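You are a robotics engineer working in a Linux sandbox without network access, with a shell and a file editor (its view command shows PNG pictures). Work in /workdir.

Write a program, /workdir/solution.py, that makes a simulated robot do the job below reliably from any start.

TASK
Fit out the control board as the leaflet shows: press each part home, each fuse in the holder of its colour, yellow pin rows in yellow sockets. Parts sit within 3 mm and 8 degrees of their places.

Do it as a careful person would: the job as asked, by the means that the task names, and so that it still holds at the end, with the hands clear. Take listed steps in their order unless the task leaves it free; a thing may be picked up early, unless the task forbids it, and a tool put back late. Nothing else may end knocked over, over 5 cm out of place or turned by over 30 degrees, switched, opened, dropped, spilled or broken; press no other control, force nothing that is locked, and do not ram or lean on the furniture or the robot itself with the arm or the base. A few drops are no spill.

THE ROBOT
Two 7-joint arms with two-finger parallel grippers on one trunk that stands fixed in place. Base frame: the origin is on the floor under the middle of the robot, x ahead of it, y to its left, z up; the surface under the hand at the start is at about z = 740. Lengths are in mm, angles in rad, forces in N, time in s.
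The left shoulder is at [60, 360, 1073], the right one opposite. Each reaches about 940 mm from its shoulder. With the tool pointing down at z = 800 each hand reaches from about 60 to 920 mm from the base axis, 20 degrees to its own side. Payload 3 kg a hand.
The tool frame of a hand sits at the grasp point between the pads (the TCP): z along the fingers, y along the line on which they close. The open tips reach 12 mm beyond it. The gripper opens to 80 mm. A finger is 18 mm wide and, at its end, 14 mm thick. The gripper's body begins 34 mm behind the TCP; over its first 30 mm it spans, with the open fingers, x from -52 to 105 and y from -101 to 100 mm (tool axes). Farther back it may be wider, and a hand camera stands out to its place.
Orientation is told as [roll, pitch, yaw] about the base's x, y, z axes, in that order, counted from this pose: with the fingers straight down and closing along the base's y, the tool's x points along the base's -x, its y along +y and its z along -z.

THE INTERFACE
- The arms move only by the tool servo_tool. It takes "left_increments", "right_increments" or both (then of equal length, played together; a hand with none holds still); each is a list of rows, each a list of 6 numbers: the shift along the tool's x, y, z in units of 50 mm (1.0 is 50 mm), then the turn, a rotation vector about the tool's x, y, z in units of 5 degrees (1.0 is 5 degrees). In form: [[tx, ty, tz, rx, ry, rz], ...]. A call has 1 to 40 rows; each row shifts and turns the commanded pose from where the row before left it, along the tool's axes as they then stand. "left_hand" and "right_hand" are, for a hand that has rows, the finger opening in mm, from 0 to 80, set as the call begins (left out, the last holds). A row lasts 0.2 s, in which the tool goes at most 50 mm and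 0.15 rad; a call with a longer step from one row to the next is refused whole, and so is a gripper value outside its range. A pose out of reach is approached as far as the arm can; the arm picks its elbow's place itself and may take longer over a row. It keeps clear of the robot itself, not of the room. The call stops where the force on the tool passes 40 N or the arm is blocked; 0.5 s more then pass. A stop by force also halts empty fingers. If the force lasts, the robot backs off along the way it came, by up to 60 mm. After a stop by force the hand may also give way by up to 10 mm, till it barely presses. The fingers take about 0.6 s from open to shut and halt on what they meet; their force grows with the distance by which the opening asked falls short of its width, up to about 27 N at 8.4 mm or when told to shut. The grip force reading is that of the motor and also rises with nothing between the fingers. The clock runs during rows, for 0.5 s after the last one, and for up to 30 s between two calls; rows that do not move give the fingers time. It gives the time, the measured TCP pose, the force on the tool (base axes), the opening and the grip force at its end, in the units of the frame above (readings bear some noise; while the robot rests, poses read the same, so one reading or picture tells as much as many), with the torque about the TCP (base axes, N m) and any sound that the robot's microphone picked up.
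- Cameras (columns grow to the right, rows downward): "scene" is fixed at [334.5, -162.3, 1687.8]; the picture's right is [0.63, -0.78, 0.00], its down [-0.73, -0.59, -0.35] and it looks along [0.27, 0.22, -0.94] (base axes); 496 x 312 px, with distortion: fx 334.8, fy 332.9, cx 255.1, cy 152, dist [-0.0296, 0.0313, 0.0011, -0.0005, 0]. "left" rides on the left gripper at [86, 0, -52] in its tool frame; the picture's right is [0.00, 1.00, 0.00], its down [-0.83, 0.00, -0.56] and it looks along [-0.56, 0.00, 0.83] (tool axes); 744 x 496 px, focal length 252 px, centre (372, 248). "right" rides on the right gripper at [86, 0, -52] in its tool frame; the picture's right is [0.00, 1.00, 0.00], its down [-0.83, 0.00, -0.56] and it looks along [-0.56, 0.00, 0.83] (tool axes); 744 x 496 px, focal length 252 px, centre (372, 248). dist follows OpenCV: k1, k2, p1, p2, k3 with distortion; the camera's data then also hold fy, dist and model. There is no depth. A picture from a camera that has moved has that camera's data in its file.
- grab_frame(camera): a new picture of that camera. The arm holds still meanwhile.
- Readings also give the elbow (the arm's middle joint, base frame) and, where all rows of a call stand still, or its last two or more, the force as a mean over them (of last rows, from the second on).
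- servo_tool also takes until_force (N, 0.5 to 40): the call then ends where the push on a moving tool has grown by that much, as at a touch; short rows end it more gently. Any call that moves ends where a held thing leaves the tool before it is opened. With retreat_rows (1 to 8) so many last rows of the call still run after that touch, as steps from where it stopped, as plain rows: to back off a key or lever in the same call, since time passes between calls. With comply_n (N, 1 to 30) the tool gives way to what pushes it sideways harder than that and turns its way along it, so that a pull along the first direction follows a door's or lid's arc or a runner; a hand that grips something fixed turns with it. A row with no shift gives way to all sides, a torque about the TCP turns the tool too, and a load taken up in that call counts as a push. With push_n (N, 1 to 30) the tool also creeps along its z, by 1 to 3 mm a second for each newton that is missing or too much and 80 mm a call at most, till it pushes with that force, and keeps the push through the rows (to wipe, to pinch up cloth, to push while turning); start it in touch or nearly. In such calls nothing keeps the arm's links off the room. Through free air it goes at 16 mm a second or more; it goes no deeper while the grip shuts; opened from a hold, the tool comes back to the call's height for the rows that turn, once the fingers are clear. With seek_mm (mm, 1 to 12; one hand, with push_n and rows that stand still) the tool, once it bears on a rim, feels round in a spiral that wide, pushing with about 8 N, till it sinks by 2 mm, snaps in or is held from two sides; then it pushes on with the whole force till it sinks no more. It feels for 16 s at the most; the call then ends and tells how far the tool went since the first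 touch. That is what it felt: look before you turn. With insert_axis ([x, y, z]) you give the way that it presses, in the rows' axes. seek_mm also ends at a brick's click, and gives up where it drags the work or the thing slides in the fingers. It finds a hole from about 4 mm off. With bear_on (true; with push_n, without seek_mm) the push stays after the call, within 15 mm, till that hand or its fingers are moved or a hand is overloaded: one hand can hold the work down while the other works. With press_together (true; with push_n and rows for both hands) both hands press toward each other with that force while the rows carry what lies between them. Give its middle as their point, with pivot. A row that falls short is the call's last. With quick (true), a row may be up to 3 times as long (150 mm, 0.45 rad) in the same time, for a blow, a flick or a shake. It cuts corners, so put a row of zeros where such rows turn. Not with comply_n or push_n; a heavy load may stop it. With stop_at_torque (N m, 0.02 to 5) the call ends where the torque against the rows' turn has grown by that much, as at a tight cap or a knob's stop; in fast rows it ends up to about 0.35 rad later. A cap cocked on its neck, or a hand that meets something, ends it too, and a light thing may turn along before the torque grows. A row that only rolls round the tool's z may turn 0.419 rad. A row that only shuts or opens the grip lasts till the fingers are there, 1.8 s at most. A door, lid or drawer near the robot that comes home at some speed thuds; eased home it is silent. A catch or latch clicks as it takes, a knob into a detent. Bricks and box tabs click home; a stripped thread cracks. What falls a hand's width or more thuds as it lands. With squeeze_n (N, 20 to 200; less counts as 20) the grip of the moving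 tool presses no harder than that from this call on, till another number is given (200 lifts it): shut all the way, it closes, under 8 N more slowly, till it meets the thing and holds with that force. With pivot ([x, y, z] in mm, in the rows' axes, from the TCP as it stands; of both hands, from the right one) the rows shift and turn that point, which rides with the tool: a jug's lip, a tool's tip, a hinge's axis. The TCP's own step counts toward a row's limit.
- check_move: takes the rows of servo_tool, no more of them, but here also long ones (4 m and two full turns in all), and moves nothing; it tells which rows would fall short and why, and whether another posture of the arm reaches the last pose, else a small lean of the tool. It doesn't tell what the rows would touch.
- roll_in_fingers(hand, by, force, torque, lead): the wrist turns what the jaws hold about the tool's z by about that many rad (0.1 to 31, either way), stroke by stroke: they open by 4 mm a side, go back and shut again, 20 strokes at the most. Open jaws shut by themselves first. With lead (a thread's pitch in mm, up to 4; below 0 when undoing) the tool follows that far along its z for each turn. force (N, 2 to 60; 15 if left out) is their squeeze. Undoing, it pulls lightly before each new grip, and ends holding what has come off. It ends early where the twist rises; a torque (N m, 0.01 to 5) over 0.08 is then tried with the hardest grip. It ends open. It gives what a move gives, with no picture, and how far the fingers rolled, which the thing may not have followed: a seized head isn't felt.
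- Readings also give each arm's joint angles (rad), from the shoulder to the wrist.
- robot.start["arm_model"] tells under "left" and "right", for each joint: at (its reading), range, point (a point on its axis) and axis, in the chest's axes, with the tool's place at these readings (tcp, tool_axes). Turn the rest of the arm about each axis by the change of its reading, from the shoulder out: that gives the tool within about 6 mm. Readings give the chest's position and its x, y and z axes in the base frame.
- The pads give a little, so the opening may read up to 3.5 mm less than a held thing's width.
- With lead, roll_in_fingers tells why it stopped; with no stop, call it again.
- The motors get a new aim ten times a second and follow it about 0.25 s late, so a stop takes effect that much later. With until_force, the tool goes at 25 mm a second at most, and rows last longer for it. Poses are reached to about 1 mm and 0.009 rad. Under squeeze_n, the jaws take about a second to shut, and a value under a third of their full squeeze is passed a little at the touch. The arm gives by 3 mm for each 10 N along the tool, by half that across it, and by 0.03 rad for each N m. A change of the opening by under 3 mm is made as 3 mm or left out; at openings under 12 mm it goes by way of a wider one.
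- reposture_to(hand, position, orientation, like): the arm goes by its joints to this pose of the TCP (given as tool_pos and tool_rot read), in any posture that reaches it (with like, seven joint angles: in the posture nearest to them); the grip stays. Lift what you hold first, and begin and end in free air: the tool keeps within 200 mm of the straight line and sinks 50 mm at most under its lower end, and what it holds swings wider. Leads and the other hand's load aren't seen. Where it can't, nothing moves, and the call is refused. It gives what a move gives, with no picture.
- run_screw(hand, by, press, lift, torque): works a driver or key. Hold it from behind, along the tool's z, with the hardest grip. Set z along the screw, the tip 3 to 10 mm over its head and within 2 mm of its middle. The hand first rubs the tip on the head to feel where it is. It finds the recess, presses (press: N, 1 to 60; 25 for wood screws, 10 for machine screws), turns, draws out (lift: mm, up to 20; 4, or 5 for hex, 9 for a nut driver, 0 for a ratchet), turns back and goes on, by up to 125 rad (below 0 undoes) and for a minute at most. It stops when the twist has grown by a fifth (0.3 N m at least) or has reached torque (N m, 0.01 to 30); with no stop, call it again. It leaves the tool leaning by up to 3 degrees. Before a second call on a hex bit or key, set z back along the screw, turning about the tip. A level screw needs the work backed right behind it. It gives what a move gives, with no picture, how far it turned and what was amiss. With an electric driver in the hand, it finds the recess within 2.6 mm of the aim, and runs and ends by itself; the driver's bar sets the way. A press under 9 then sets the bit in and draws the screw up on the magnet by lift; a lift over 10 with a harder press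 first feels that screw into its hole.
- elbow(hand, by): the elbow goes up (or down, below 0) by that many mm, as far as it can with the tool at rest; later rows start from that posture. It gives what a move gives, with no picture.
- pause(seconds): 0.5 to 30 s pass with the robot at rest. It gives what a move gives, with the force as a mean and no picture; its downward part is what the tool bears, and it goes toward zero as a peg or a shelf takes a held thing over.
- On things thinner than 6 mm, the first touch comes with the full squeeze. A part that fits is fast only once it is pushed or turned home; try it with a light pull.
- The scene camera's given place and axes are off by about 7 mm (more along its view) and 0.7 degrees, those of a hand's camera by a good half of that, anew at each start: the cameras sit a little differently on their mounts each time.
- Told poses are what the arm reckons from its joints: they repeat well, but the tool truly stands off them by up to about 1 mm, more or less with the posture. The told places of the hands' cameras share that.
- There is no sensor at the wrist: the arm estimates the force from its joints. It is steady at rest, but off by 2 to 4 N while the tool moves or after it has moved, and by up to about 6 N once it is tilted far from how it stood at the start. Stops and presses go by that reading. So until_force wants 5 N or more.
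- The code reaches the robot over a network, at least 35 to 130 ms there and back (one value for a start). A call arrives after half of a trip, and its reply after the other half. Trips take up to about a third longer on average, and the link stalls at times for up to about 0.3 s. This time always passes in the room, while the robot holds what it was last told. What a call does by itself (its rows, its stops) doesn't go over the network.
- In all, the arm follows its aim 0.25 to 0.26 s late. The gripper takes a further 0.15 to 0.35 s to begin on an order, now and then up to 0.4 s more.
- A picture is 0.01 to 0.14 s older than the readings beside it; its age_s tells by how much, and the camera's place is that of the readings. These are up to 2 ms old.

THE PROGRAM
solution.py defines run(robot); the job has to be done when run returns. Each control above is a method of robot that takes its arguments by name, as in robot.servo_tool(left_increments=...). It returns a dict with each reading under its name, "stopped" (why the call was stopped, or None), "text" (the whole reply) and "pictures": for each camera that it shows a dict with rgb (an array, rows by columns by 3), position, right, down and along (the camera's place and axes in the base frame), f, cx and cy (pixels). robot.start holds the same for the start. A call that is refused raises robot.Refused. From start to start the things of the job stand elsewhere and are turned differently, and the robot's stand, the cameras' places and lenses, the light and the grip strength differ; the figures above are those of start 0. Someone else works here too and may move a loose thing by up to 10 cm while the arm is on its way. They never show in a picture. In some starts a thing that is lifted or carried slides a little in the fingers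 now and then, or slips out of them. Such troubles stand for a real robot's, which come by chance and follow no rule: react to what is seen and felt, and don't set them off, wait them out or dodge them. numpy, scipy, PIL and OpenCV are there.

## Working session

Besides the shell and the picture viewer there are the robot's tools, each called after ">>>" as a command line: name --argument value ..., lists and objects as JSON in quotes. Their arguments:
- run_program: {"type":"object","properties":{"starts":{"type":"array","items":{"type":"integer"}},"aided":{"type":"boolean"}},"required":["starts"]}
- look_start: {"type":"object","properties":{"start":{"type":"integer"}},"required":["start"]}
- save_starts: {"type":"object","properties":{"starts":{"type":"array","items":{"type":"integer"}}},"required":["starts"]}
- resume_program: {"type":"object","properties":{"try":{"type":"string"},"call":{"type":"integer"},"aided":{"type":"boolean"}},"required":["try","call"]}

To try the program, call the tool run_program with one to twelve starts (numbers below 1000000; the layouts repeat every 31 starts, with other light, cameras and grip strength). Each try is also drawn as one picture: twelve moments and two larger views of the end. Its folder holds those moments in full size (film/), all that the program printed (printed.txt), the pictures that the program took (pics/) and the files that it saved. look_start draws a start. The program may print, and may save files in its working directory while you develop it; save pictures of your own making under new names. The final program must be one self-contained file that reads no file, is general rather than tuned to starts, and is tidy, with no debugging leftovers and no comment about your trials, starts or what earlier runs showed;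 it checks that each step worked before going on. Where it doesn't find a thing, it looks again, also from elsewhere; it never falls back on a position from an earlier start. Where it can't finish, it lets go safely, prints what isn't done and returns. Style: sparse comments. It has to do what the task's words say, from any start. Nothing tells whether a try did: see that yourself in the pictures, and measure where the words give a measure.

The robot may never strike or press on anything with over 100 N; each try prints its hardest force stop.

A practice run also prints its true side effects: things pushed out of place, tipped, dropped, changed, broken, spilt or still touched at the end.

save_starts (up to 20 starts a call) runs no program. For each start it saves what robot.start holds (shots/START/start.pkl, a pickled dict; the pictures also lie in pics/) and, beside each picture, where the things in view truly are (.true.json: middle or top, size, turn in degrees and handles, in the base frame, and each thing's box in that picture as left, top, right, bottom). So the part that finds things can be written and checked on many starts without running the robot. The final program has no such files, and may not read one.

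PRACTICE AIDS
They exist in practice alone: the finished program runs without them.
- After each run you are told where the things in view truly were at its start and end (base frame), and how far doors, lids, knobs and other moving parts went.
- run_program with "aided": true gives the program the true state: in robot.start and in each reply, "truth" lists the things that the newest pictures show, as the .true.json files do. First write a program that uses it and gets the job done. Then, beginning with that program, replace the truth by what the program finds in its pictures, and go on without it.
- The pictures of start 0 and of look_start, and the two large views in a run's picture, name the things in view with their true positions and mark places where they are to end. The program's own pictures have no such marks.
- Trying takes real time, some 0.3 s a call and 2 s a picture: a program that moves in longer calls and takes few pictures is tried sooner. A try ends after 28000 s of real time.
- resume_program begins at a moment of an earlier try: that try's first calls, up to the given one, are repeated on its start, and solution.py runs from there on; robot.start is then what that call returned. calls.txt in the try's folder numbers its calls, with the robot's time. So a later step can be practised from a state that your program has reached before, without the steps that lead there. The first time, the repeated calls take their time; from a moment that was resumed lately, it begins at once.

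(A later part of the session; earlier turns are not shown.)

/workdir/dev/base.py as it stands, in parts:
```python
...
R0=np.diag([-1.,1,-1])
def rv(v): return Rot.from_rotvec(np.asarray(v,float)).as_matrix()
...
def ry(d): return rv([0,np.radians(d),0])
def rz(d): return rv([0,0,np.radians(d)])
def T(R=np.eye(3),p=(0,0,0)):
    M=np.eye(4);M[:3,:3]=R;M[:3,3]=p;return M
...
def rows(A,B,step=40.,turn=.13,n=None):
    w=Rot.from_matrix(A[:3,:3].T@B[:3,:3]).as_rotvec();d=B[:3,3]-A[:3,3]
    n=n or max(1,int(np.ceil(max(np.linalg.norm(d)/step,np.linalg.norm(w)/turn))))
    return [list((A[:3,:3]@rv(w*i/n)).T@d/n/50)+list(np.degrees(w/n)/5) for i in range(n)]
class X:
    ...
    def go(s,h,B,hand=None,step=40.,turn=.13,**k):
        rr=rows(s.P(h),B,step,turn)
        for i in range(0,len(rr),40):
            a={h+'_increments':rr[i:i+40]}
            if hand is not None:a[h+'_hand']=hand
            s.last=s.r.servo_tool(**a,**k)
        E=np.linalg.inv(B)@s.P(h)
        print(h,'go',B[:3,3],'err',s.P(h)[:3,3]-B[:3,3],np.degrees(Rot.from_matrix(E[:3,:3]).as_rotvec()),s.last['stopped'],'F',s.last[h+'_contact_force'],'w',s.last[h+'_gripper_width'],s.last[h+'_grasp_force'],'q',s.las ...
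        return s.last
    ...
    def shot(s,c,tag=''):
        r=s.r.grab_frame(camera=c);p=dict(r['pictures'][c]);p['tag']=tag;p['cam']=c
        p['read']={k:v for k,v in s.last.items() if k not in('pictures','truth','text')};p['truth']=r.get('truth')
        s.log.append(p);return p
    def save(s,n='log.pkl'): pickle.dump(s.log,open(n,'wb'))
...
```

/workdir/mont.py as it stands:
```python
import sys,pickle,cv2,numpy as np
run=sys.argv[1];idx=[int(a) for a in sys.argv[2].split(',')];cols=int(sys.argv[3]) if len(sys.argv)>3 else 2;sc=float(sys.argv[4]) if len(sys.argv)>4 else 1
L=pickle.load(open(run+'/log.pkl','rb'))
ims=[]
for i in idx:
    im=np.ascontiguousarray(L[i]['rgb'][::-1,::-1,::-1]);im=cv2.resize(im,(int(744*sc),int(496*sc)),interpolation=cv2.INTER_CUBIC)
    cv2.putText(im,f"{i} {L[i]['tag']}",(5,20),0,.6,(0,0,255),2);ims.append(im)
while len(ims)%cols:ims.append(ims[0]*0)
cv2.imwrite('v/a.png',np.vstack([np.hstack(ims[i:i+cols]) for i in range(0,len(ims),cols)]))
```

```bash
cd /workdir; head -c 2500 runs/005_start1/printed.txt; python3 mont.py runs/005_start1 0,2,3,5,6,7 2
```

```text
right go [ 520.  -80. 1000.] err [ 0.4 -1.   0.1] [0.23 0.   0.11] None F [0.0, 1.1, 1.6] w 29.7 0.1 q [0.311, 0.058, 0.236, 2.194, -0.021, 0.894, 0.562] t 2.5
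left go [ 520.     78.8  1072.22] err [0.1  0.1  0.18] [-0.2   0.02  0.33] None F [-1.1, -0.3, 0.9] w 80.1 0.1 q [0.653, -0.103, -0.311, 2.342, 1.22, 0.946, -2.037] t 6.0
right go [ 520.  -80. 1000.] err [-0.3  0.7  0.2] [-0.23 -0.17  0.02] None F [0.3, 0.9, 1.0] w 29.7 0.0 q [0.29, 0.056, 0.26, 2.196, -0.012, 0.888, -0.229] t 8.9
right go [ 520.  -80. 1000.] err [-0.3 -0.4  0.2] [ 0.11  0.11 -0.18] None F [0.5, 1.3, 1.8] w 29.7 0.0 q [0.269, 0.056, 0.281, 2.196, -0.023, 0.892, -1.011] t 11.0
right go [ 520.  -80. 1000.] err [-0.2 -0.2 -0.1] [-0.23 -0.    0.21] None F [0.1, 1.0, 0.8] w 29.7 0.0 q [0.328, 0.054, 0.22, 2.197, -0.016, 0.887, 1.347] t 15.6
right go [ 520.  -80. 1000.] err [-0.2 -0.3  0.1] [ 0.    0.   -0.27] None F [1.1, 1.5, 0.8] w 29.7 0.0 q [1.96, 0.726, -1.573, 2.14, 0.812, 1.157, 1.553] t 20.2
right go [ 520.  -80. 1000.] err [-0.2 -0.2  0.1] [0.   0.   0.07] None F [0.5, 1.6, 0.9] w 0.0 19.1 q [1.96, 0.728, -1.573, 2.138, 0.813, 1.159, 1.559] t 21.6
right grip 0 0.0 19.9 [0.5, 1.7, 0.8] None t 22.4
right go [ 520.  -80. 1000.] err [0.1 0.  0. ] [ 0.17  0.4  -0.17] None F [0.1, 1.1, -0.6] w 0.0 19.5 q [1.92, 0.375, -1.438, 2.169, 0.454, 0.979, 0.22] t 25.9
right go [ 520. -300. 1000.] err [-1.2 -0.6 -0.4] [-0.06 -0.29  0.11] None F [0.3, 0.5, 1.3] w 80.1 0.1 q [2.128, 0.365, -2.019, 2.436, 0.422, 0.909, -0.185] t 27.8
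left go [ 550.  200. 1000.] err [0.3 0.4 0. ] [ 0.12  0.29 -0.29] None F [0.5, 0.5, 0.8] w 80.1 0.0 q [0.361, -0.007, -0.047, 2.271, 0.003, 0.881, 0.318] t 31.2
left go [749.31 124.41 798.08] err [-0.21 -1.51 -0.98] [-0.34  0.37  0.3 ] None F [-0.1, 1.6, 0.6] w 80.1 0.1 q [0.326, 1.018, 0.042, 1.168, -0.147, 1.117, -0.454] t 33.5
left go [761.71 151.   798.08] err [-0.01  0.6   0.02] [ 0.11  0.03 -0.  ] None F [0.2, 0.8, -0.3] w 80.1 0.0 q [0.3, 1.042, -0.035, 1.119, 0.087, 1.15, 0.237] t 35.6
left go [749.31 177.59 798.08] err [-0.11  0.01  0.32] [0.16 0.2  0.09] None F [1.2, 0.9, 0.1] w 80.1 0.1 q [0.34, 0.913, -0.15, 1.386, 0.347, 0.955, 0.899] t 37.7
left go [677. 151. 848.] err [-0.1 -0.3 -0.4] [-0.23 -0.23  0.4 ] None F [0.3, 1.6, 1.1] w 80.1 0.0 q [0.407, 0.602, -0.086, 1.817, 0.066, 0.723, 0.279] t 39.8
left go [774.31  50.41 797.08] err [-4.41  4.99  2.22] [ 0.61 -0.61 -2.58] None F [-0.8, 1.3, 0.1] w 80.1 0.1 q [0.408, 1.372, 0.04, 0.506, -0.103, 1.417, -0.3
```

View /workdir/v/a.png

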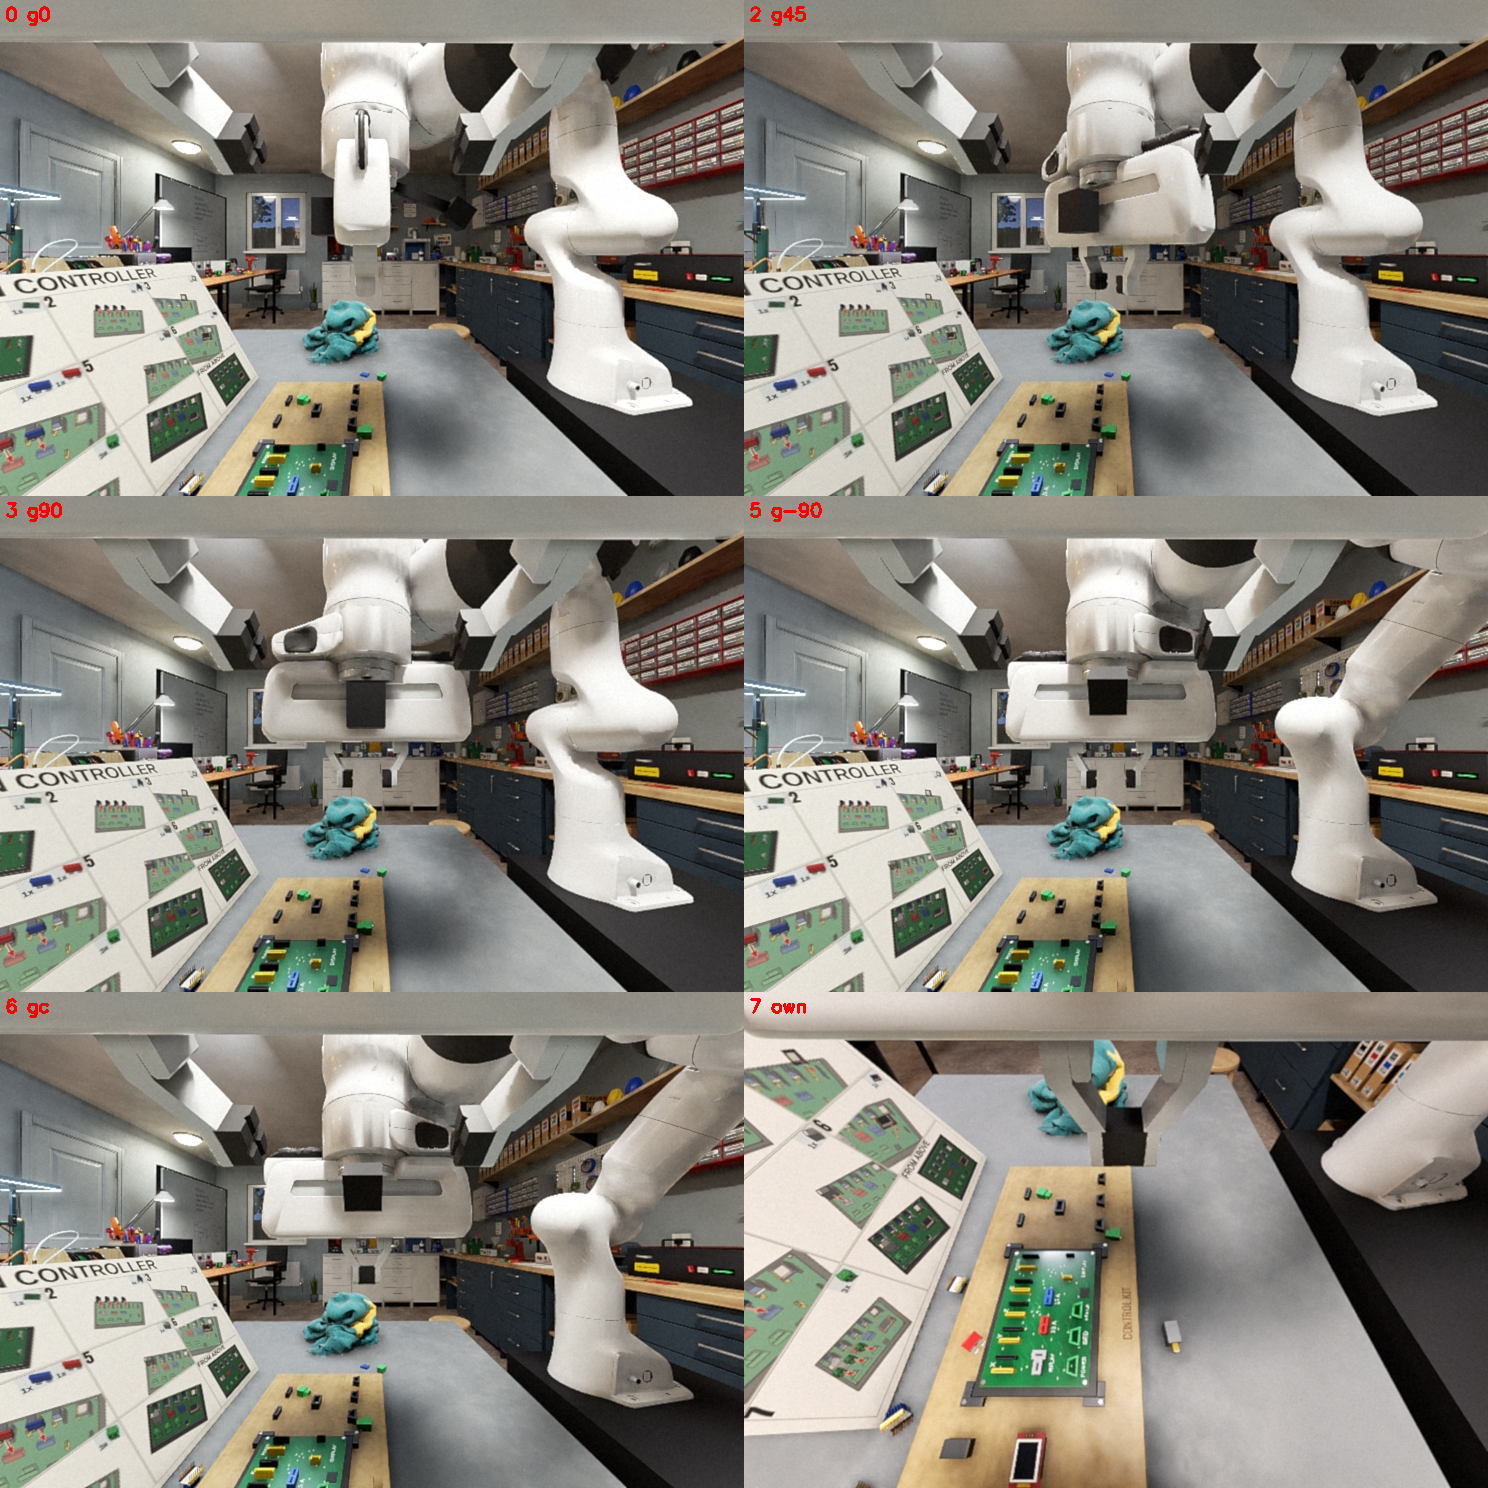

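```bash
cd /workdir; python3 -c "
import pickle,cv2,numpy as np
L=pickle.load(open('runs/005_start1/log.pkl','rb'))
ims=[]
for i in (0,8,3,5):
    p=L[i];r=p['read'];tp=np.array(r['right_tool_pos'])
    xs=np.arange(130,-130,-1/2.8);zs=np.arange(200,-25,-1/2.8)
    X=np.stack([tp[0]+xs[None,:]+0*zs[:,None],np.full((len(zs),len(xs)),tp[1]),tp[2]+zs[:,None]+0*xs[None,:]],-1)
    d=X-p['position'];z=d@p['along'];u=p['f']*(d@p['right'])/z+p['cx']-.5;v=p['f']*(d@p['down'])/z+p['cy']-.5
    im=np.ascontiguousarray(cv2.remap(p['rgb'],u.astype('f4'),v.astype('f4'),cv2.INTER_CUBIC)[...,::-1])
    im=(255*(im/255.)**.8).astype('u1')
    for a in range(-120,121,20):
        c=int((130-a)*2.8);cv2.line(im,(c,0),(c,im.shape[0]),(0,0,255),1) if a%40==0 else 0;cv2.putText(im,str(a),(c,12),0,.4,(0,0,255))
    for a in range(-20,200,20):
        c=int((200-a)*2.8);cv2.line(im,(0,c),(im.shape[1],c),(0,0,255),1) if a%40==0 else 0;cv2.putText(im,str(a),(0,c),0,.4,(0,0,255))
    ims.append(im);print(p['position']-tp)
cv2.imwrite('v/a.png',np.vstack([np.hstack(ims[:2]),np.hstack(ims[2:])]))
"
cat > crop.py <<'E'
import sys,pickle,cv2,numpy as np
run=sys.argv[1];a,b=map(int,sys.argv[2].split('-'));cols=int(sys.argv[3]);half=int(sys.argv[4]);sc=float(sys.argv[5])
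L=pickle.load(open(run+'/log.pkl','rb'))
ims=[]
for i in range(a,min(b+1,len(L))):
    p=L[i]
    if 'aim' in p: c=np.array(p['aim'])
    else:
        ts=[t for t in p['truth'] if t['name']==p['tag']]
        if not ts: continue
        c=min((np.array(t['centre']) for t in ts),key=lambda c:np.linalg.norm(c-p['position']-p['along']*115))
    d=c-p['position'];z=d@p['along'];u=p['f']*(d@p['right'])/z+p['cx'];v=p['f']*(d@p['down'])/z+p['cy']
    im=cv2.getRectSubPix(p['rgb'],(2*half,2*half),(float(u),float(v)))[::-1,::-1,::-1]
    im=cv2.resize(np.ascontiguousarray(im),None,fx=sc,fy=sc,interpolation=cv2.INTER_CUBIC)
    cv2.putText(im,f"{i}",(5,20),0,.6,(0,0,255),2);ims.append(im)
while len(ims)%cols:ims.append(ims[0]*0)
cv2.imwrite('v/b.png',np.vstack([np.hstack(ims[i:i+cols]) for i in range(0,len(ims),cols)]))
E
python3 crop.py runs/005_start1 9-26 6 52 2.6
```

```text
[  0.7 250.3  30. ]
[  0.3 249.4  30.3]
[  1.  250.2  29.9]
[  0.6 249.8  30.2]
```

View /workdir/v/a.png

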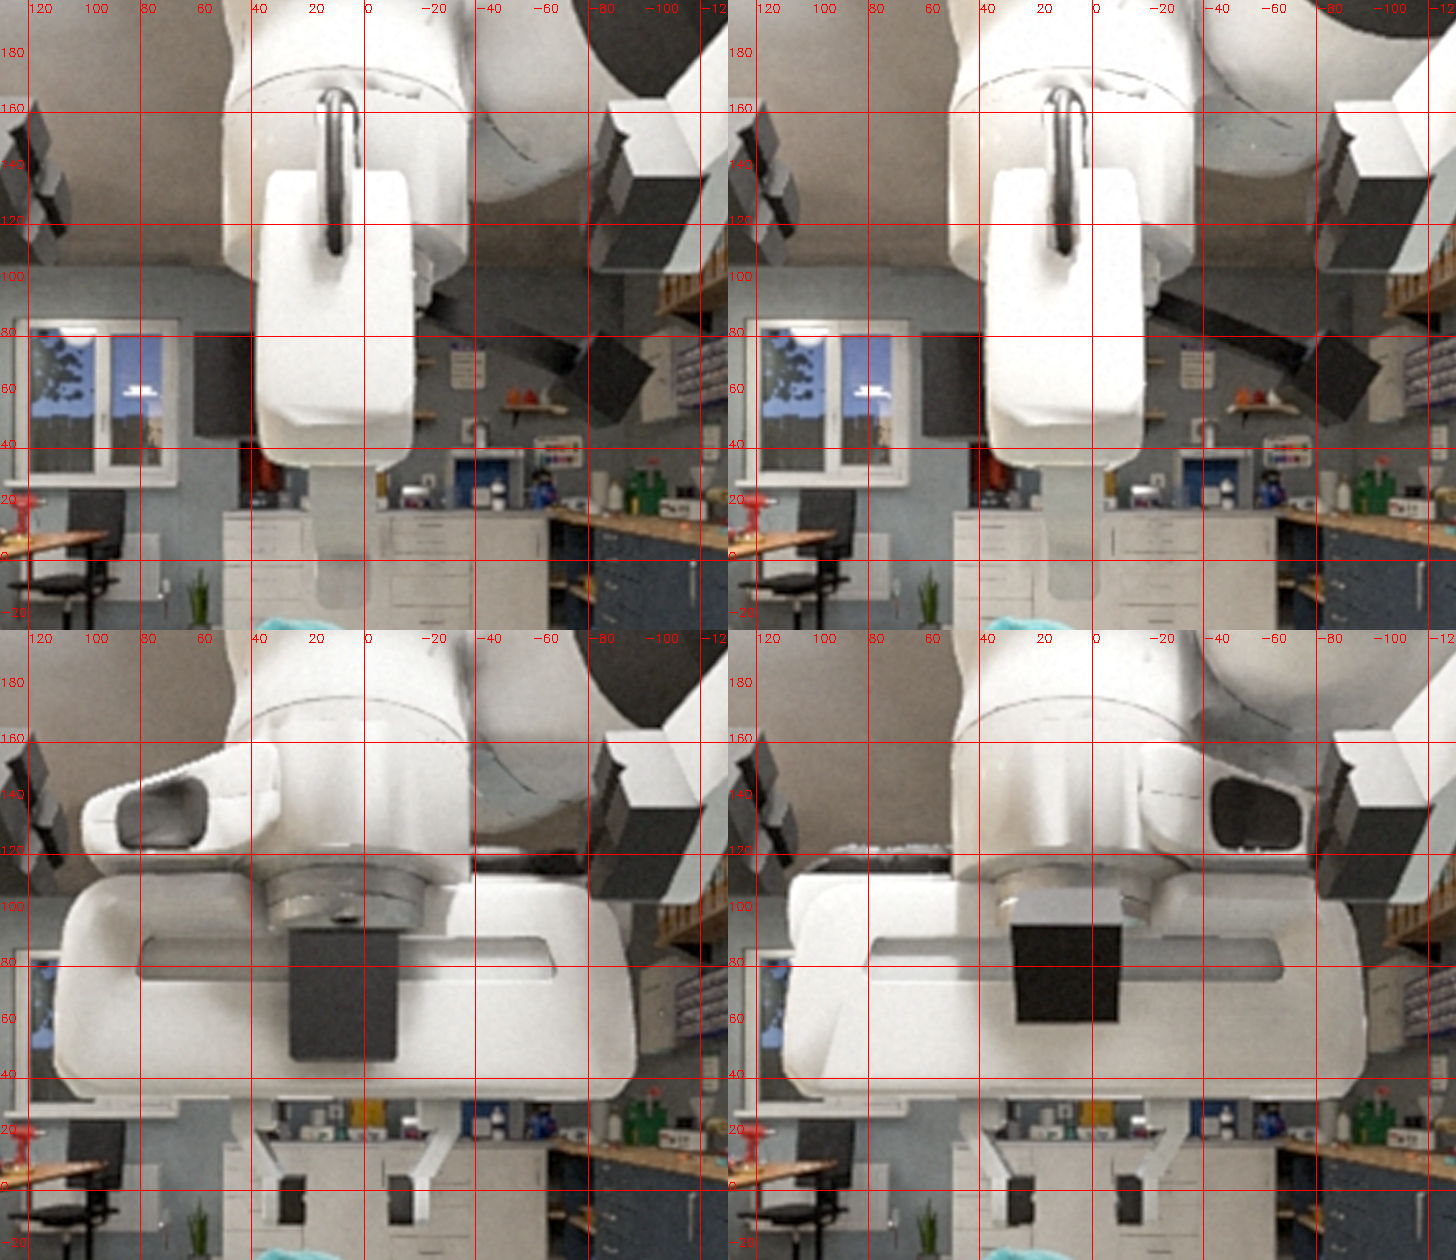

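View /workdir/v/b.png

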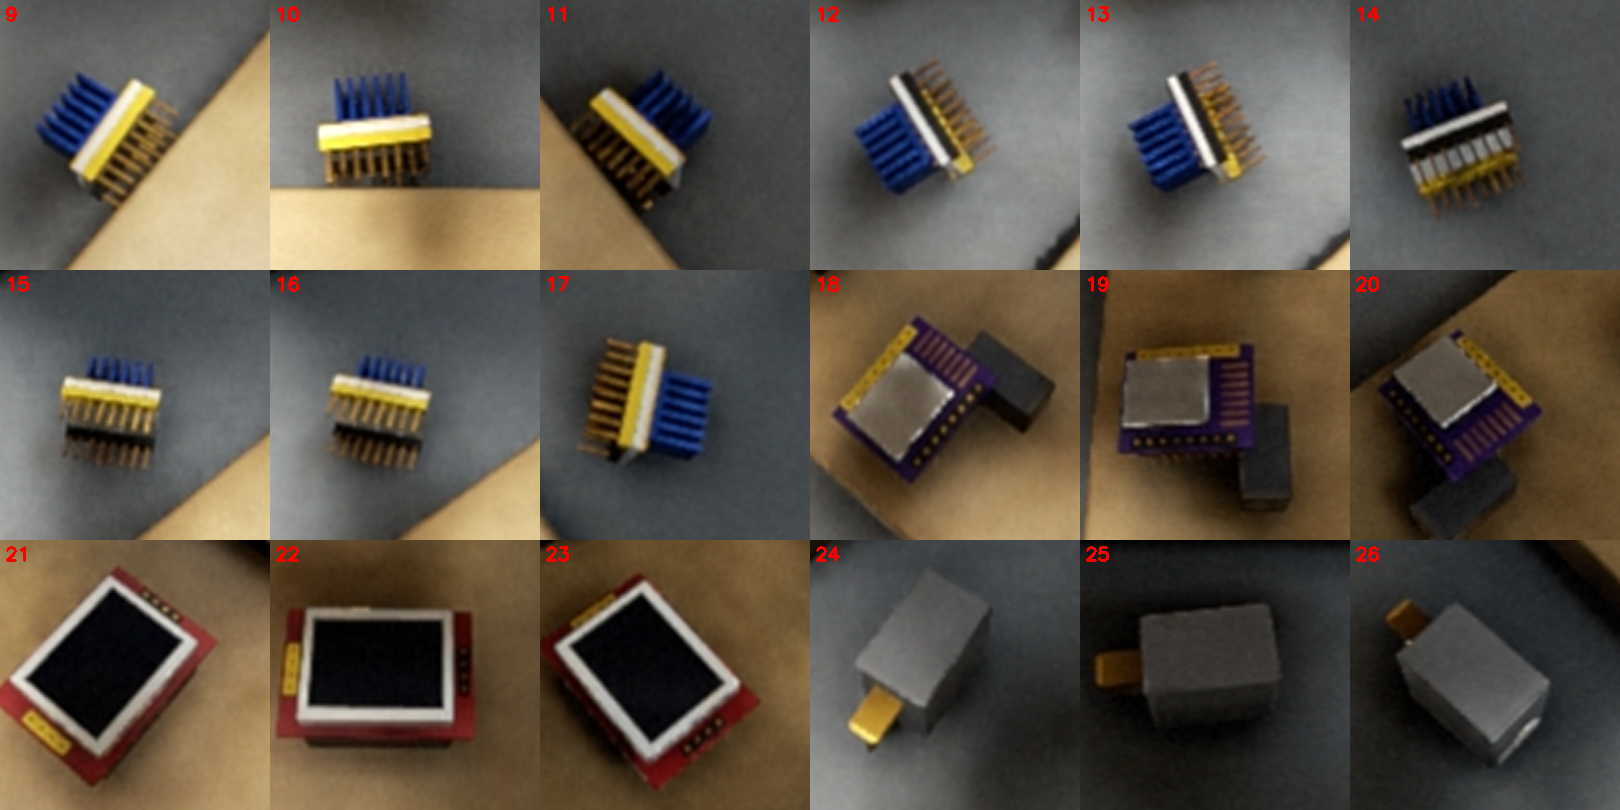

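```bash
cd /workdir; cat > dev/e3.py <<'E'
def fr(z,y):
    z=np.array(z,float);y=np.array(y,float);return np.stack([np.cross(y,z),y,z],1)
def run(robot):
    x=X(robot)
    s=.5**.5
    P=T(np.array([[0,s,s],[-1,0,0],[0,-s,s]]).T,[450,0,920])
    x.go('right',P@T(fr([0,0,-1],[1,0,0]),[0,0,200]),hand=24)
    first=True
    for ang in (0,15,30,60,90):
        A=P@T(ry(ang))@T(fr([-1,0,0],[0,-1,0]),[6,0,0])
        x.go('left',A,hand=20)
        for nm,B in (('cross',P@T(fr([0,0,-1],[1,0,0]),[0,0,0])),):
            B0=B@T(p=[0,0,-80]);x.go('right',B0)
            r=robot.check_move(right_increments=[[0,0,2/50,0,0,0]]*40)
            print(ang,nm,r['text'][:900]);
            if first: print(r.keys());first=False
            x.go('right',B@T(p=[0,0,-160]))
    x.save()
E
cat dev/base.py dev/e3.py > solution.py
```

```text
(no output)
```

>>> run_program --starts '[1]'

```text
start 1: the program ran to its end; ended at 23 s after 21 calls; force stops 0; side effects: none; picture: runs/006_start1/film.png
truly, at the start (base frame, mm): stepper driver middle [727.0, 151.0, 748.0], turned -173.0 degrees; stepper driver middle [730.0, -127.0, 751.0], turned -10.0 degrees; stepper driver middle [752.0, 77.0, 747.0], turned 73.0 degrees; stepper driver middle [743.0, 16.0, 747.0], turned 130.0 degrees; radio module middle [622.0, 160.0, 762.0], turned 180.0 degrees; display module middle [600.0, 45.0, 765.0], turned -90.0 degrees; red blade fuse middle [683.0, -54.0, 756.0], turned 59.0 degrees; blue blade fuse middle [531.0, -414.0, 742.0], turned 151.0 degrees; heater relay middle [457.0, -61.0, 751.0], turned -5.0 degrees; terminal plug middle [527.0, -202.0, 760.0], turned -95.0 degrees; terminal plug middle [639.0, -283.0, 760.0], turned 69.0 degrees; terminal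 plug middle [493.0, -396.0, 746.0], turned 144.0 degrees; control board middle [605.0, -90.0, 765.0], turned -90.0 degrees; controller leaflet middle [860.0, -183.0, 873.0], turned -88.0 degrees; control kit board middle [605.0, -90.0, 753.0], turned -90.0 degrees; teal t-shirt middle [592.0, -583.0, 784.0], its own corners (two of the hem, then the upper outer ends) [[601.0, -677.0, 743.0], [573.0, -573.0, 742.0], [721.0, -664.0, 752.0], [533.0, -652.0, 741.0]], the middle of its top edge [625.0, -473.0, 745.0], 12% lying open
truly, at the end (base frame, mm): stepper driver middle [727.0, 151.0, 748.0], turned -173.0 degrees; stepper driver middle [730.0, -127.0, 751.0], turned -10.0 degrees; stepper driver middle [752.0, 77.0, 747.0], turned 73.0 degrees; stepper driver middle [743.0, 16.0, 747.0], turned 130.0 degrees; radio module middle [622.0, 160.0, 762.0], turned 180.0 degrees; display module middle [600.0, 45.0, 765.0], turned -90.0 degrees; red blade fuse middle [683.0, -54.0, 756.0], turned 59.0 degrees; heater relay middle [457.0, -61.0, 751.0], turned -5.0 degrees; terminal plug middle [527.0, -202.0, 760.0], turned -95.0 degrees; terminal plug middle [639.0, -283.0, 760.0], turned 69.0 degrees; control board middle [605.0, -90.0, 765.0], turned -90.0 degrees; control kit board middle [605.0, -90.0, 753.0], turned -90.0 degrees
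d', 'text', 'every row is in reach', 'pictures'])
right go [ 450.   -113.14 1033.14] err [-0.8  -0.06 -0.24] [ 0.31 -0.08  0.08] None F [1.7, 0.0, 0.3] w 24.3 0.2 q [0.318, -0.283, 0.063, 2.587, 1.094, 0.846, -0.387] t 8.2
left go [450.    5.2 923. ] err [-0.5 -0.4  0.5] [-0.16  0.18  0.21] None F [-0.8, -1.6, 2.0] w 19.8 0.1 q [0.604, 0.147, -0.042, 2.447, 1.754, 0.843, -2.512] t 9.2
right go [450.   -56.57 976.57] err [0.5  0.17 0.03] [-0.21  0.16  0.  ] None F [-0.3, -0.8, 1.0] w 24.3 0.1 q [0.401, -0.082, 0.134, 2.525, 1.299, 0.698, -0.517] t 10.2
15 cross every row is in reach
right go [ 450.   -113.14 1033.14] err [-0.7   0.44  0.56] [0.31 0.   0.16] None F [2.0, -0.1, 1.2] w 24.3 0.1 q [0.319, -0.281, 0.063, 2.583, 1.091, 0.85, -0.384] t 11.7
left go [450.     5.8  921.55] err [-0.2  -0.1   0.15] [-0.1  -0.11 -0.03] None F [-2.0, -0.3, 0.1] w 19.8 0.0 q [0.524, 0.229, -0.063, 2.464, 1.887, 1.15, -2.697] t 12.9
right go [450.   -56.57 976.57] err [-0.2  -0.73  0.13] [-0.09 -0.12 -0.28] None F [1.6, -1.0, 1.1] w 24.3 0.0 q [0.401, -0.087, 0.134, 2.531, 1.3, 0.693, -0.522] t 13.9
30 cross every row is in reach
right go [ 450.   -113.14 1033.14] err [ 0.5   0.54 -0.94] [-0.09  0.12  0.12] None F [1.8, -0.1, 0.4] w 24.3 0.1 q [0.318, -0.276, 0.059, 2.581, 1.1, 0.853, -0.394] t 15.0
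left go [450.     5.8  918.45] err [0.5  0.8  0.25] [0.1  0.29 0.13] None F [-1.4, -1.6, 1.4] w 19.8 0.1 q [0.372, 0.522, -0.031, 2.398, 1.965, 1.761, -2.927] t 16.7
right go [450.   -56.57 976.57] err [ 0.2  -0.93  0.63] [ 0.31  0.08 -0.08] None F [0.6, 0.1, 0.4] w 24.3 0.0 q [0.4, -0.087, 0.136, 2.529, 1.288, 0.695, -0.508] t 17.7
60 cross every row is in reach
right go [ 450.   -113.14 1033.14] err [-0.7   0.94 -0.54] [ 0.08 -0.04  0.2 ] None F [1.0, 0.6, 0.6] w 24.3 0.0 q [0.319, -0.279, 0.063, 2.587, 1.1, 0.848, -0.389] t 18.8
left go [450.     4.24 915.76] err [-0.6   0.86 14.44] [ 0.32 11.44  0.29] stopped in row 5 (left hand): the arm was blocked (hand on something outside); the commanded pose is now the measured one F [-0.4, -1.9, 0.3] w 19.8 0.0 q [0.319, 0.712, 0.019, 2.297, 1.972, 2.098, -3.011] t 21.1
right go [450.   -56.57 976.57] err [ 0.6  -1.03  0.13] [0.02 0.08 0.24] None F [1.1, -0.1, 0.3] w 24.3 0.0 q [0.4, -0.084, 0.134, 2.527, 1.293, 0.696, -0.51] t 22.1
90 cross every row is in reach
right go [ 450.   -113.14 1033.14] err [-0.8   0.74 -0.44] [ 0.25 -0.28  0.04] None F [1.9, 0.1, 0.8] w 24.3 0.1 q [0.321, -0.283, 0.065, 2.588, 1.1, 0.841, -0.393] t 23.2
```

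```bash
cd /workdir; cat $(ls -d runs/* | tail -1)/printed.txt | cut -c1-420
```

```text
right go [ 450.   -141.42 1061.42] err [-0.4  -0.18  0.58] [0.19 0.08 0.08] None F [1.2, -0.7, 1.1] w 24.3 0.1 q [0.271, -0.36, 0.024, 2.585, 1.002, 0.941, -0.34] t 2.0
left go [450.     4.24 924.24] err [ 0.5  -0.14  0.76] [ 0.09 -0.09  0.09] None F [-1.3, 0.6, -0.8] w 19.8 0.1 q [0.677, 0.115, -0.021, 2.423, 1.489, 0.602, -2.215] t 5.4
right go [450.   -56.57 976.57] err [ 0.7  -0.23 -0.77] [ 0.37 -0.08  0.08] None F [0.3, 0.3, 0.3] w 24.3 0.0 q [0.401, -0.086, 0.138, 2.529, 1.293, 0.688, -0.51] t 6.9
0 cross every row is in reach
dict_keys(['stopped', 'text', 'every row is in reach', 'pictures'])
right go [ 450.   -113.14 1033.14] err [-0.8  -0.06 -0.24] [ 0.31 -0.08  0.08] None F [1.7, 0.0, 0.3] w 24.3 0.2 q [0.318, -0.283, 0.063, 2.587, 1.094, 0.846, -0.387] t 8.2
left go [450.    5.2 923. ] err [-0.5 -0.4  0.5] [-0.16  0.18  0.21] None F [-0.8, -1.6, 2.0] w 19.8 0.1 q [0.604, 0.147, -0.042, 2.447, 1.754, 0.843, -2.512] t 9.2
right go [450.   -56.57 976.57] err [0.5  0.17 0.03] [-0.21  0.16  0.  ] None F [-0.3, -0.8, 1.0] w 24.3 0.1 q [0.401, -0.082, 0.134, 2.525, 1.299, 0.698, -0.517] t 10.2
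15 cross every row is in reach
right go [ 450.   -113.14 1033.14] err [-0.7   0.44  0.56] [0.31 0.   0.16] None F [2.0, -0.1, 1.2] w 24.3 0.1 q [0.319, -0.281, 0.063, 2.583, 1.091, 0.85, -0.384] t 11.7
left go [450.     5.8  921.55] err [-0.2  -0.1   0.15] [-0.1  -0.11 -0.03] None F [-2.0, -0.3, 0.1] w 19.8 0.0 q [0.524, 0.229, -0.063, 2.464, 1.887, 1.15, -2.697] t 12.9
right go [450.   -56.57 976.57] err [-0.2  -0.73  0.13] [-0.09 -0.12 -0.28] None F [1.6, -1.0, 1.1] w 24.3 0.0 q [0.401, -0.087, 0.134, 2.531, 1.3, 0.693, -0.522] t 13.9
30 cross every row is in reach
right go [ 450.   -113.14 1033.14] err [ 0.5   0.54 -0.94] [-0.09  0.12  0.12] None F [1.8, -0.1, 0.4] w 24.3 0.1 q [0.318, -0.276, 0.059, 2.581, 1.1, 0.853, -0.394] t 15.0
left go [450.     5.8  918.45] err [0.5  0.8  0.25] [0.1  0.29 0.13] None F [-1.4, -1.6, 1.4] w 19.8 0.1 q [0.372, 0.522, -0.031, 2.398, 1.965, 1.761, -2.927] t 16.7
right go [450.   -56.57 976.57] err [ 0.2  -0.93  0.63] [ 0.31  0.08 -0.08] None F [0.6, 0.1, 0.4] w 24.3 0.0 q [0.4, -0.087, 0.136, 2.529, 1.288, 0.695, -0.508] t 17.7
60 cross every row is in reach
right go [ 450.   -113.14 1033.14] err [-0.7   0.94 -0.54] [ 0.08 -0.04  0.2 ] None F [1.0, 0.6, 0.6] w 24.3 0.0 q [0.319, -0.279, 0.063, 2.587, 1.1, 0.848, -0.389] t 18.8
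left go [450.     4.24 915.76] err [-0.6   0.86 14.44] [ 0.32 11.44  0.29] stopped in row 5 (left hand): the arm was blocked (hand on something outside); the commanded pose is now the measured one F [-0.4, -1.9, 0.3] w 19.8 0.0 q [0.319, 0.712, 0.019, 2.297, 1.972, 2.098, -3.011] t 21.1
right go [450.   -56.57 976.57] err [ 0.6  -1.03  0.13] [0.02 0.08 0.24] None F [1.1, -0.1, 0.3] w 24.3 0.0 q [0.4, -0.084, 0.134, 2.527, 1.293, 0.696, -0.51] t 22.1
90 cross every row is in reach
right go [ 450.   -113.14 1033.14] err [-0.8   0.74 -0.44] [ 0.25 -0.28  0.04] None F [1.9, 0.1, 0.8] w 24.3 0.1 q [0.321, -0.283, 0.065, 2.588, 1.1, 0.841, -0.393] t 23.2
```

```bash
cd /workdir; cat > dev/e3.py <<'E'
def fr(z,y):
    z=np.array(z,float);y=np.array(y,float);return np.stack([np.cross(y,z),y,z],1)
def run(robot):
    x=X(robot)
    s=.5**.5
    P=T(np.array([[0,s,s],[-1,0,0],[0,-s,s]]).T,[450,0,920])
    x.go('right',P@T(fr([0,0,-1],[1,0,0]),[0,0,200]),hand=24)
    for ang in (0,15,40):
        A=P@T(ry(ang))@T(fr([-1,0,0],[0,-1,0]),[6,0,0])
        x.go('left',A,hand=22)
        B=P@T(fr([0,0,-1],[1,0,0]),[0,0,0])
        x.go('right',B@T(p=[0,0,-50]))
        for d in (30,22,16,10,4):
            r=x.go('right',B@T(p=[0,0,-d]),step=3,until_force=6)
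            print('   ',ang,d,'left F',r['left_contact_force'],(np.linalg.inv(A)@x.P('left'))[:3,3])
            if r['stopped']:break
        x.shot('right','h');x.shot('left','h')
        x.go('right',B@T(p=[0,0,-100]))
    x.save()
E
sed -i "s/,'q',s.last\[h+'_joint angles'\],'t',s.last\['t'\])/)/" dev/base.py
cat dev/base.py dev/e3.py > solution.py
```

```text
(no output)
```

>>> run_program --starts '[1]' --aided true

```text
start 1: the program ran to its end; ended at 35 s after 30 calls; force stops 0; side effects: none; picture: runs/007_start1/film.png
truly, at the start (base frame, mm): stepper driver middle [727.0, 151.0, 748.0], turned -173.0 degrees; stepper driver middle [730.0, -127.0, 751.0], turned -10.0 degrees; stepper driver middle [752.0, 77.0, 747.0], turned 73.0 degrees; stepper driver middle [743.0, 16.0, 747.0], turned 130.0 degrees; radio module middle [622.0, 160.0, 762.0], turned 180.0 degrees; display module middle [600.0, 45.0, 765.0], turned -90.0 degrees; red blade fuse middle [683.0, -54.0, 756.0], turned 59.0 degrees; blue blade fuse middle [531.0, -414.0, 742.0], turned 151.0 degrees; heater relay middle [457.0, -61.0, 751.0], turned -5.0 degrees; terminal plug middle [527.0, -202.0, 760.0], turned -95.0 degrees; terminal plug middle [639.0, -283.0, 760.0], turned 69.0 degrees; terminal plug middle [493.0, -396.0, 746.0], turned 144.0 degrees; control board middle [605.0, -90.0, 765.0], turned -90.0 degrees; controller leaflet middle [860.0, -183.0, 873.0], turned -88.0 degrees; control kit board middle [605.0, -90.0, 753.0], turned -90.0 degrees; teal t-shirt middle [592.0, -583.0, 784.0], its own corners (two of the hem, then the upper outer ends) [[601.0, -677.0, 743.0], [573.0, -573.0, 742.0], [721.0, -664.0, 752.0], [533.0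, -652.0, 741.0]], the middle of its top edge [625.0, -473.0, 745.0], 12% lying open
truly, at the end (base frame, mm): stepper driver middle [727.0, 151.0, 748.0], turned -173.0 degrees; stepper driver middle [730.0, -127.0, 751.0], turned -10.0 degrees; stepper driver middle [752.0, 77.0, 747.0], turned 73.0 degrees; stepper driver middle [743.0, 16.0, 747.0], turned 130.0 degrees; radio module middle [622.0, 160.0, 762.0], turned 180.0 degrees; display module middle [600.0, 45.0, 765.0], turned -90.0 degrees; red blade fuse middle [683.0, -54.0, 756.0], turned 59.0 degrees; heater relay middle [457.0, -61.0, 751.0], turned -5.0 degrees; terminal plug middle [527.0, -202.0, 760.0], turned -95.0 degrees; terminal plug middle [639.0, -283.0, 760.0], turned 69.0 degrees; terminal plug middle [493.0, -396.0, 746.0], turned 144.0 degrees; control board middle [605.0, -90.0, 765.0], turned -90.0 degrees; control kit board middle [605.0, -90.0, 753.0], turned -90.0 degrees
 the tool got F [0.9, -0.6, 0.5] w 24.3 0.0
    0 10 left F [-1.9, 1.0, 0.4] [2.9  0.6  0.13]
right go [450.   -70.71 990.71] err [-0.1   0.71  0.39] [ 0.31 -0.16  0.16] None F [2.3, -0.5, 1.6] w 24.3 0.1
left go [450.    5.2 923. ] err [-0.1 -0.3  0.7] [-0.12  0.18 -0.14] None F [-1.3, -0.1, -0.1] w 21.6 0.1
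right go [450.   -35.36 955.36] err [-0.5   0.06 -0.16] [0.31 0.16 0.16] None F [1.1, -0.2, 1.0] w 24.3 0.0
right go [450.   -21.21 941.21] err [0.5  0.21 0.39] [-0.15  0.08 -0.08] None F [1.0, -0.9, 0.6] w 24.3 0.1
    15 30 left F [-1.4, 0.3, 0.4] [-0.75 -0.1  -0.09]
right go [450.   -15.56 935.56] err [ 0.3  -0.24  0.54] [-0.15  0.08 -0.08] None F [1.3, -0.1, 1.3] w 24.3 0.0
    15 22 left F [-1.3, 0.5, 0.1] [-0.7  -0.1  -0.18]
right go [450.   -11.31 931.31] err [ 0.2   0.01 -0.71] [-0.15  0.    0.  ] None F [1.2, -0.3, 0.2] w 24.3 0.0
    15 16 left F [-1.3, 0.4, 0.2] [-0.75 -0.1  -0.09]
right go [450.    -7.07 927.07] err [-0.1  -0.33 -0.27] [0.31 0.08 0.08] None F [1.3, 0.8, 1.5] w 24.3 0.1
    15 10 left F [-1.0, 0.5, 0.8] [-0.75 -0.1  -0.09]
right go [450.    -2.83 922.83] err [-0.7   0.23  0.57] [-0.09  0.08 -0.08] None F [2.3, -1.0, 1.8] w 24.3 0.0
    15 4 left F [-1.1, 0.4, 1.2] [-0.65  0.   -0.27]
right go [450.   -70.71 990.71] err [ 0.   -0.29 -0.41] [ 0.31 -0.16  0.16] None F [1.0, 0.1, 1.0] w 24.3 0.1
left go [450.     5.98 920.52] err [0.1  0.02 0.18] [-0.11 -0.09  0.15] None F [-1.2, 0.1, 0.8] w 21.6 0.3
right go [450.   -35.36 955.36] err [-0.4   0.06  0.04] [-0.21 -0.16 -0.16] None F [0.2, 0.1, 0.9] w 24.3 0.1
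right go [450.   -21.21 941.21] err [ 0.9   0.51 -0.01] [-0.21 -0.24 -0.08] None F [1.5, -1.7, 0.9] w 24.3 0.1
    40 30 left F [-1.2, -0.2, 0.9] [ 0.24  0.   -0.2 ]
right go [450.   -15.56 935.56] err [ 0.    0.16 -0.16] [0.19 0.28 0.45] None F [1.5, -0.2, 1.8] w 24.3 0.0
    40 22 left F [-1.2, -0.2, 1.0] [ 0.24 -0.1  -0.2 ]
right go [450.   -11.31 931.31] err [ 0.1  -0.79 -0.01] [-0.09 -0.16 -0.16] None F [2.0, -0.1, 1.7] w 24.3 0.0
    40 16 left F [-1.2, -0.3, 1.1] [ 0.23 -0.1  -0.1 ]
right go [450.    -7.07 927.07] err [-0.2   0.87  0.43] [-0.09 -0.16 -0.16] None F [1.5, -0.5, 0.6] w 24.3 0.1
    40 10 left F [-1.3, -0.4, 0.9] [ 0.13 -0.1  -0.11]
right go [450.    -2.83 922.83] err [ 0.8  -0.37 -0.33] [ 0.37 -0.08 -0.08] None F [2.4, -0.5, 0.3] w 24.3 0.0
    40 4 left F [-1.2, -0.4, 0.8] [ 0.24 -0.1  -0.2 ]
right go [450.   -70.71 990.71] err [-0.2  -0.39 -0.01] [-0.26  0.32  0.  ] None F [1.6, -0.2, 0.5] w 24.3 0.0
```

```bash
cd /workdir; R=$(ls -d runs/* | tail -1); head -22 $R/printed.txt | cut -c1-260; python3 mont.py $R 0,1,4,5 2
```

```text
right go [ 450.   -141.42 1061.42] err [-0.4  -0.18  0.58] [0.19 0.08 0.08] None F [1.2, -0.7, 1.1] w 24.3 0.1
left go [450.     4.24 924.24] err [ 0.5  -0.24  0.86] [ 0.09 -0.09  0.09] None F [-1.2, 0.6, -0.8] w 21.6 0.1
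right go [450.   -35.36 955.36] err [ 0.4  -0.44 -0.26] [ 0.37 -0.16  0.16] None F [1.3, -0.4, 0.7] w 24.3 0.0
right go [450.   -21.21 941.21] err [-0.7   0.91 -0.51] [ 0.02 -0.24  0.  ] None F [0.6, 0.6, 0.8] w 24.3 0.1
    0 30 left F [-1.9, 0.5, 0.1] [ 0.    0.3  -0.08]
right go [450.   -15.56 935.56] err [ 0.4  -0.14  1.04] [-0.09  0.24 -0.08] None F [0.9, -0.4, 1.0] w 24.3 0.0
    0 22 left F [-1.4, 1.0, 0.1] [ 0.07  0.3  -0.15]
right go [450.   -11.31 931.31] err [ 0.5  -0.79  0.19] [-0.32  0.08 -0.08] None F [-0.5, -2.2, 3.7] w 24.3 0.1
    0 16 left F [-0.3, 3.5, -1.3] [0.71 0.5  0.06]
right go [450.    -7.07 927.07] err [ 0.4  -3.93  2.33] [-0.32 -0.16 -0.  ] stopped in row 3 (right hand): the force on the tool changed by as much as was asked (hand on the other arm); the commanded pose now lies on the row's line, as far along as the tool go
    0 10 left F [-1.9, 1.0, 0.4] [2.9  0.6  0.13]
right go [450.   -70.71 990.71] err [-0.1   0.71  0.39] [ 0.31 -0.16  0.16] None F [2.3, -0.5, 1.6] w 24.3 0.1
left go [450.    5.2 923. ] err [-0.1 -0.3  0.7] [-0.12  0.18 -0.14] None F [-1.3, -0.1, -0.1] w 21.6 0.1
right go [450.   -35.36 955.36] err [-0.5   0.06 -0.16] [0.31 0.16 0.16] None F [1.1, -0.2, 1.0] w 24.3 0.0
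right go [450.   -21.21 941.21] err [0.5  0.21 0.39] [-0.15  0.08 -0.08] None F [1.0, -0.9, 0.6] w 24.3 0.1
    15 30 left F [-1.4, 0.3, 0.4] [-0.75 -0.1  -0.09]
right go [450.   -15.56 935.56] err [ 0.3  -0.24  0.54] [-0.15  0.08 -0.08] None F [1.3, -0.1, 1.3] w 24.3 0.0
    15 22 left F [-1.3, 0.5, 0.1] [-0.7  -0.1  -0.18]
right go [450.   -11.31 931.31] err [ 0.2   0.01 -0.71] [-0.15  0.    0.  ] None F [1.2, -0.3, 0.2] w 24.3 0.0
    15 16 left F [-1.3, 0.4, 0.2] [-0.75 -0.1  -0.09]
right go [450.    -7.07 927.07] err [-0.1  -0.33 -0.27] [0.31 0.08 0.08] None F [1.3, 0.8, 1.5] w 24.3 0.1
    15 10 left F [-1.0, 0.5, 0.8] [-0.75 -0.1  -0.09]
```

View /workdir/v/a.png

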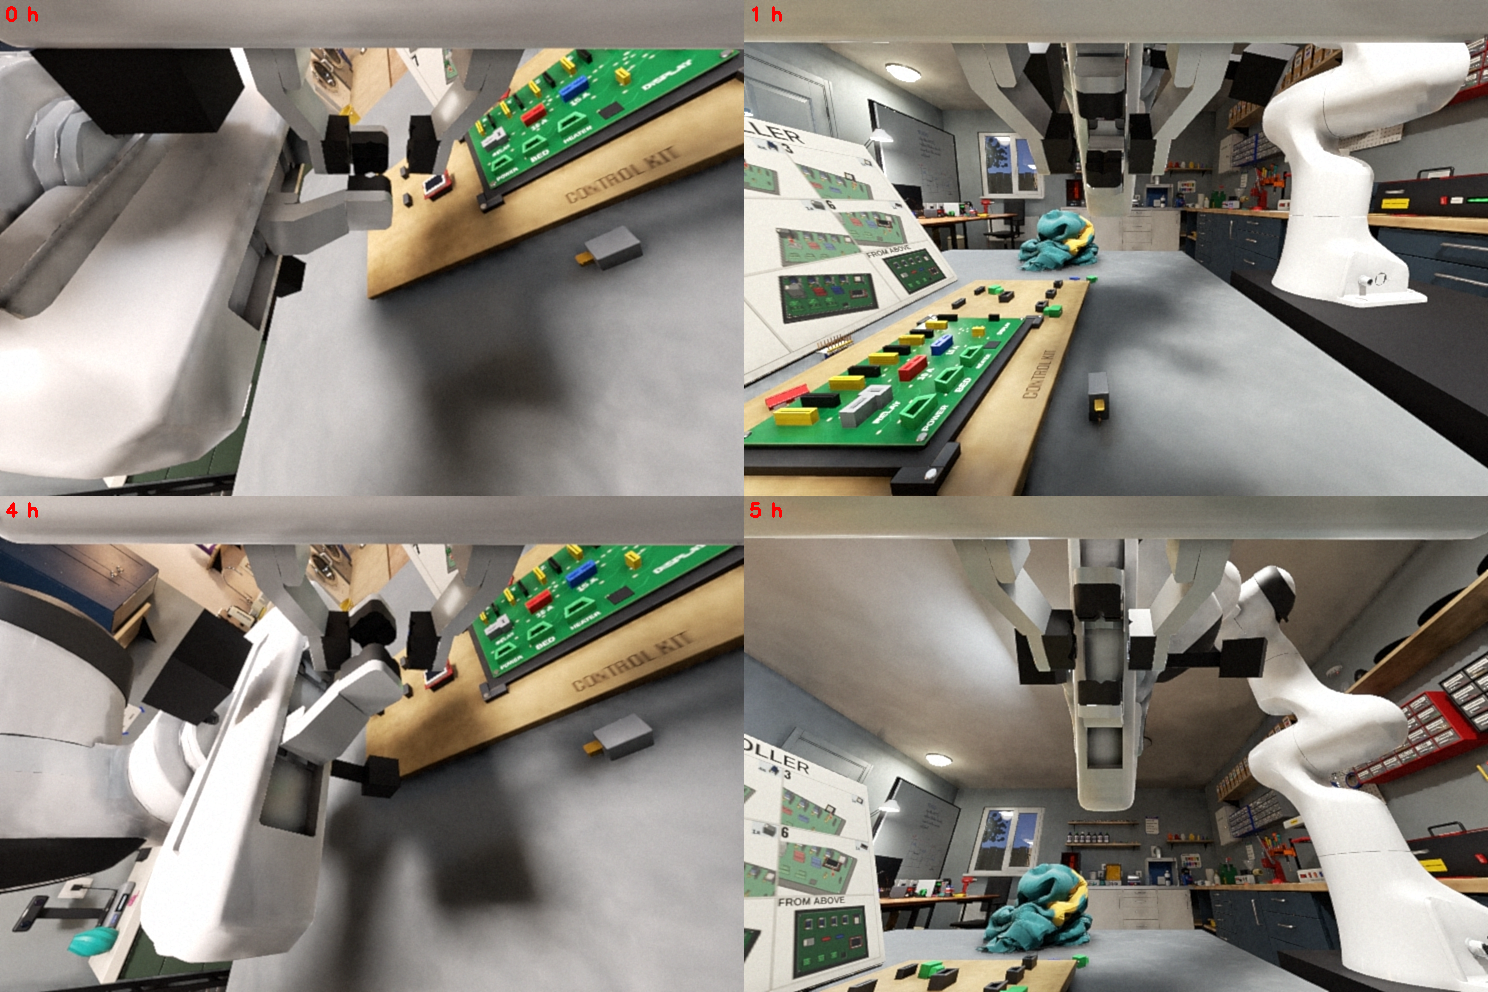

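```bash
cd /workdir; cat > dev/e4.py <<'E'
def run(robot):
    x=X(robot);h='left';C=x.P(h)
    def mv(B,extra=0,pr=True,**k):
        nonlocal C
        rr=rows(C,B)+[[0]*6]*extra
        x.last=robot.servo_tool(left_increments=rr,**k);C=B
        return x.P(h)
    def err(B):
        M=x.P(h);return np.r_[M[:3,3]-B[:3,3],np.degrees(Rot.from_matrix(M[:3,:3]@B[:3,:3].T).as_rotvec())]
    rng=np.random.default_rng(0)
    for i in range(4):
        B=T(rz(rng.uniform(-60,60))@R0,[600+rng.uniform(-50,50),100+rng.uniform(-80,80),840])
        mv(B);print('arrive',err(B))
        x.last=robot.pause(seconds=1);print('  wait',err(B))
        for j in range(4):
            e=err(B);N=T(rv(-np.radians(e[3:]))@C[:3,:3],C[:3,3]-e[:3]);mv(N);print('  corr',err(B))
    B=x.P(h);C0=C
    for ax in (0,1):
      for d in (0.2,0.4,0.6,0.8,1.0,1.4,1.0,0.8,0.6,0.4,0.2,0,-0.4):
        mv(T(p=np.eye(3)[ax]*d)@C0);print(ax,d,err(B))
E
cat dev/base.py dev/e4.py > solution.py
```

```text
(no output)
```

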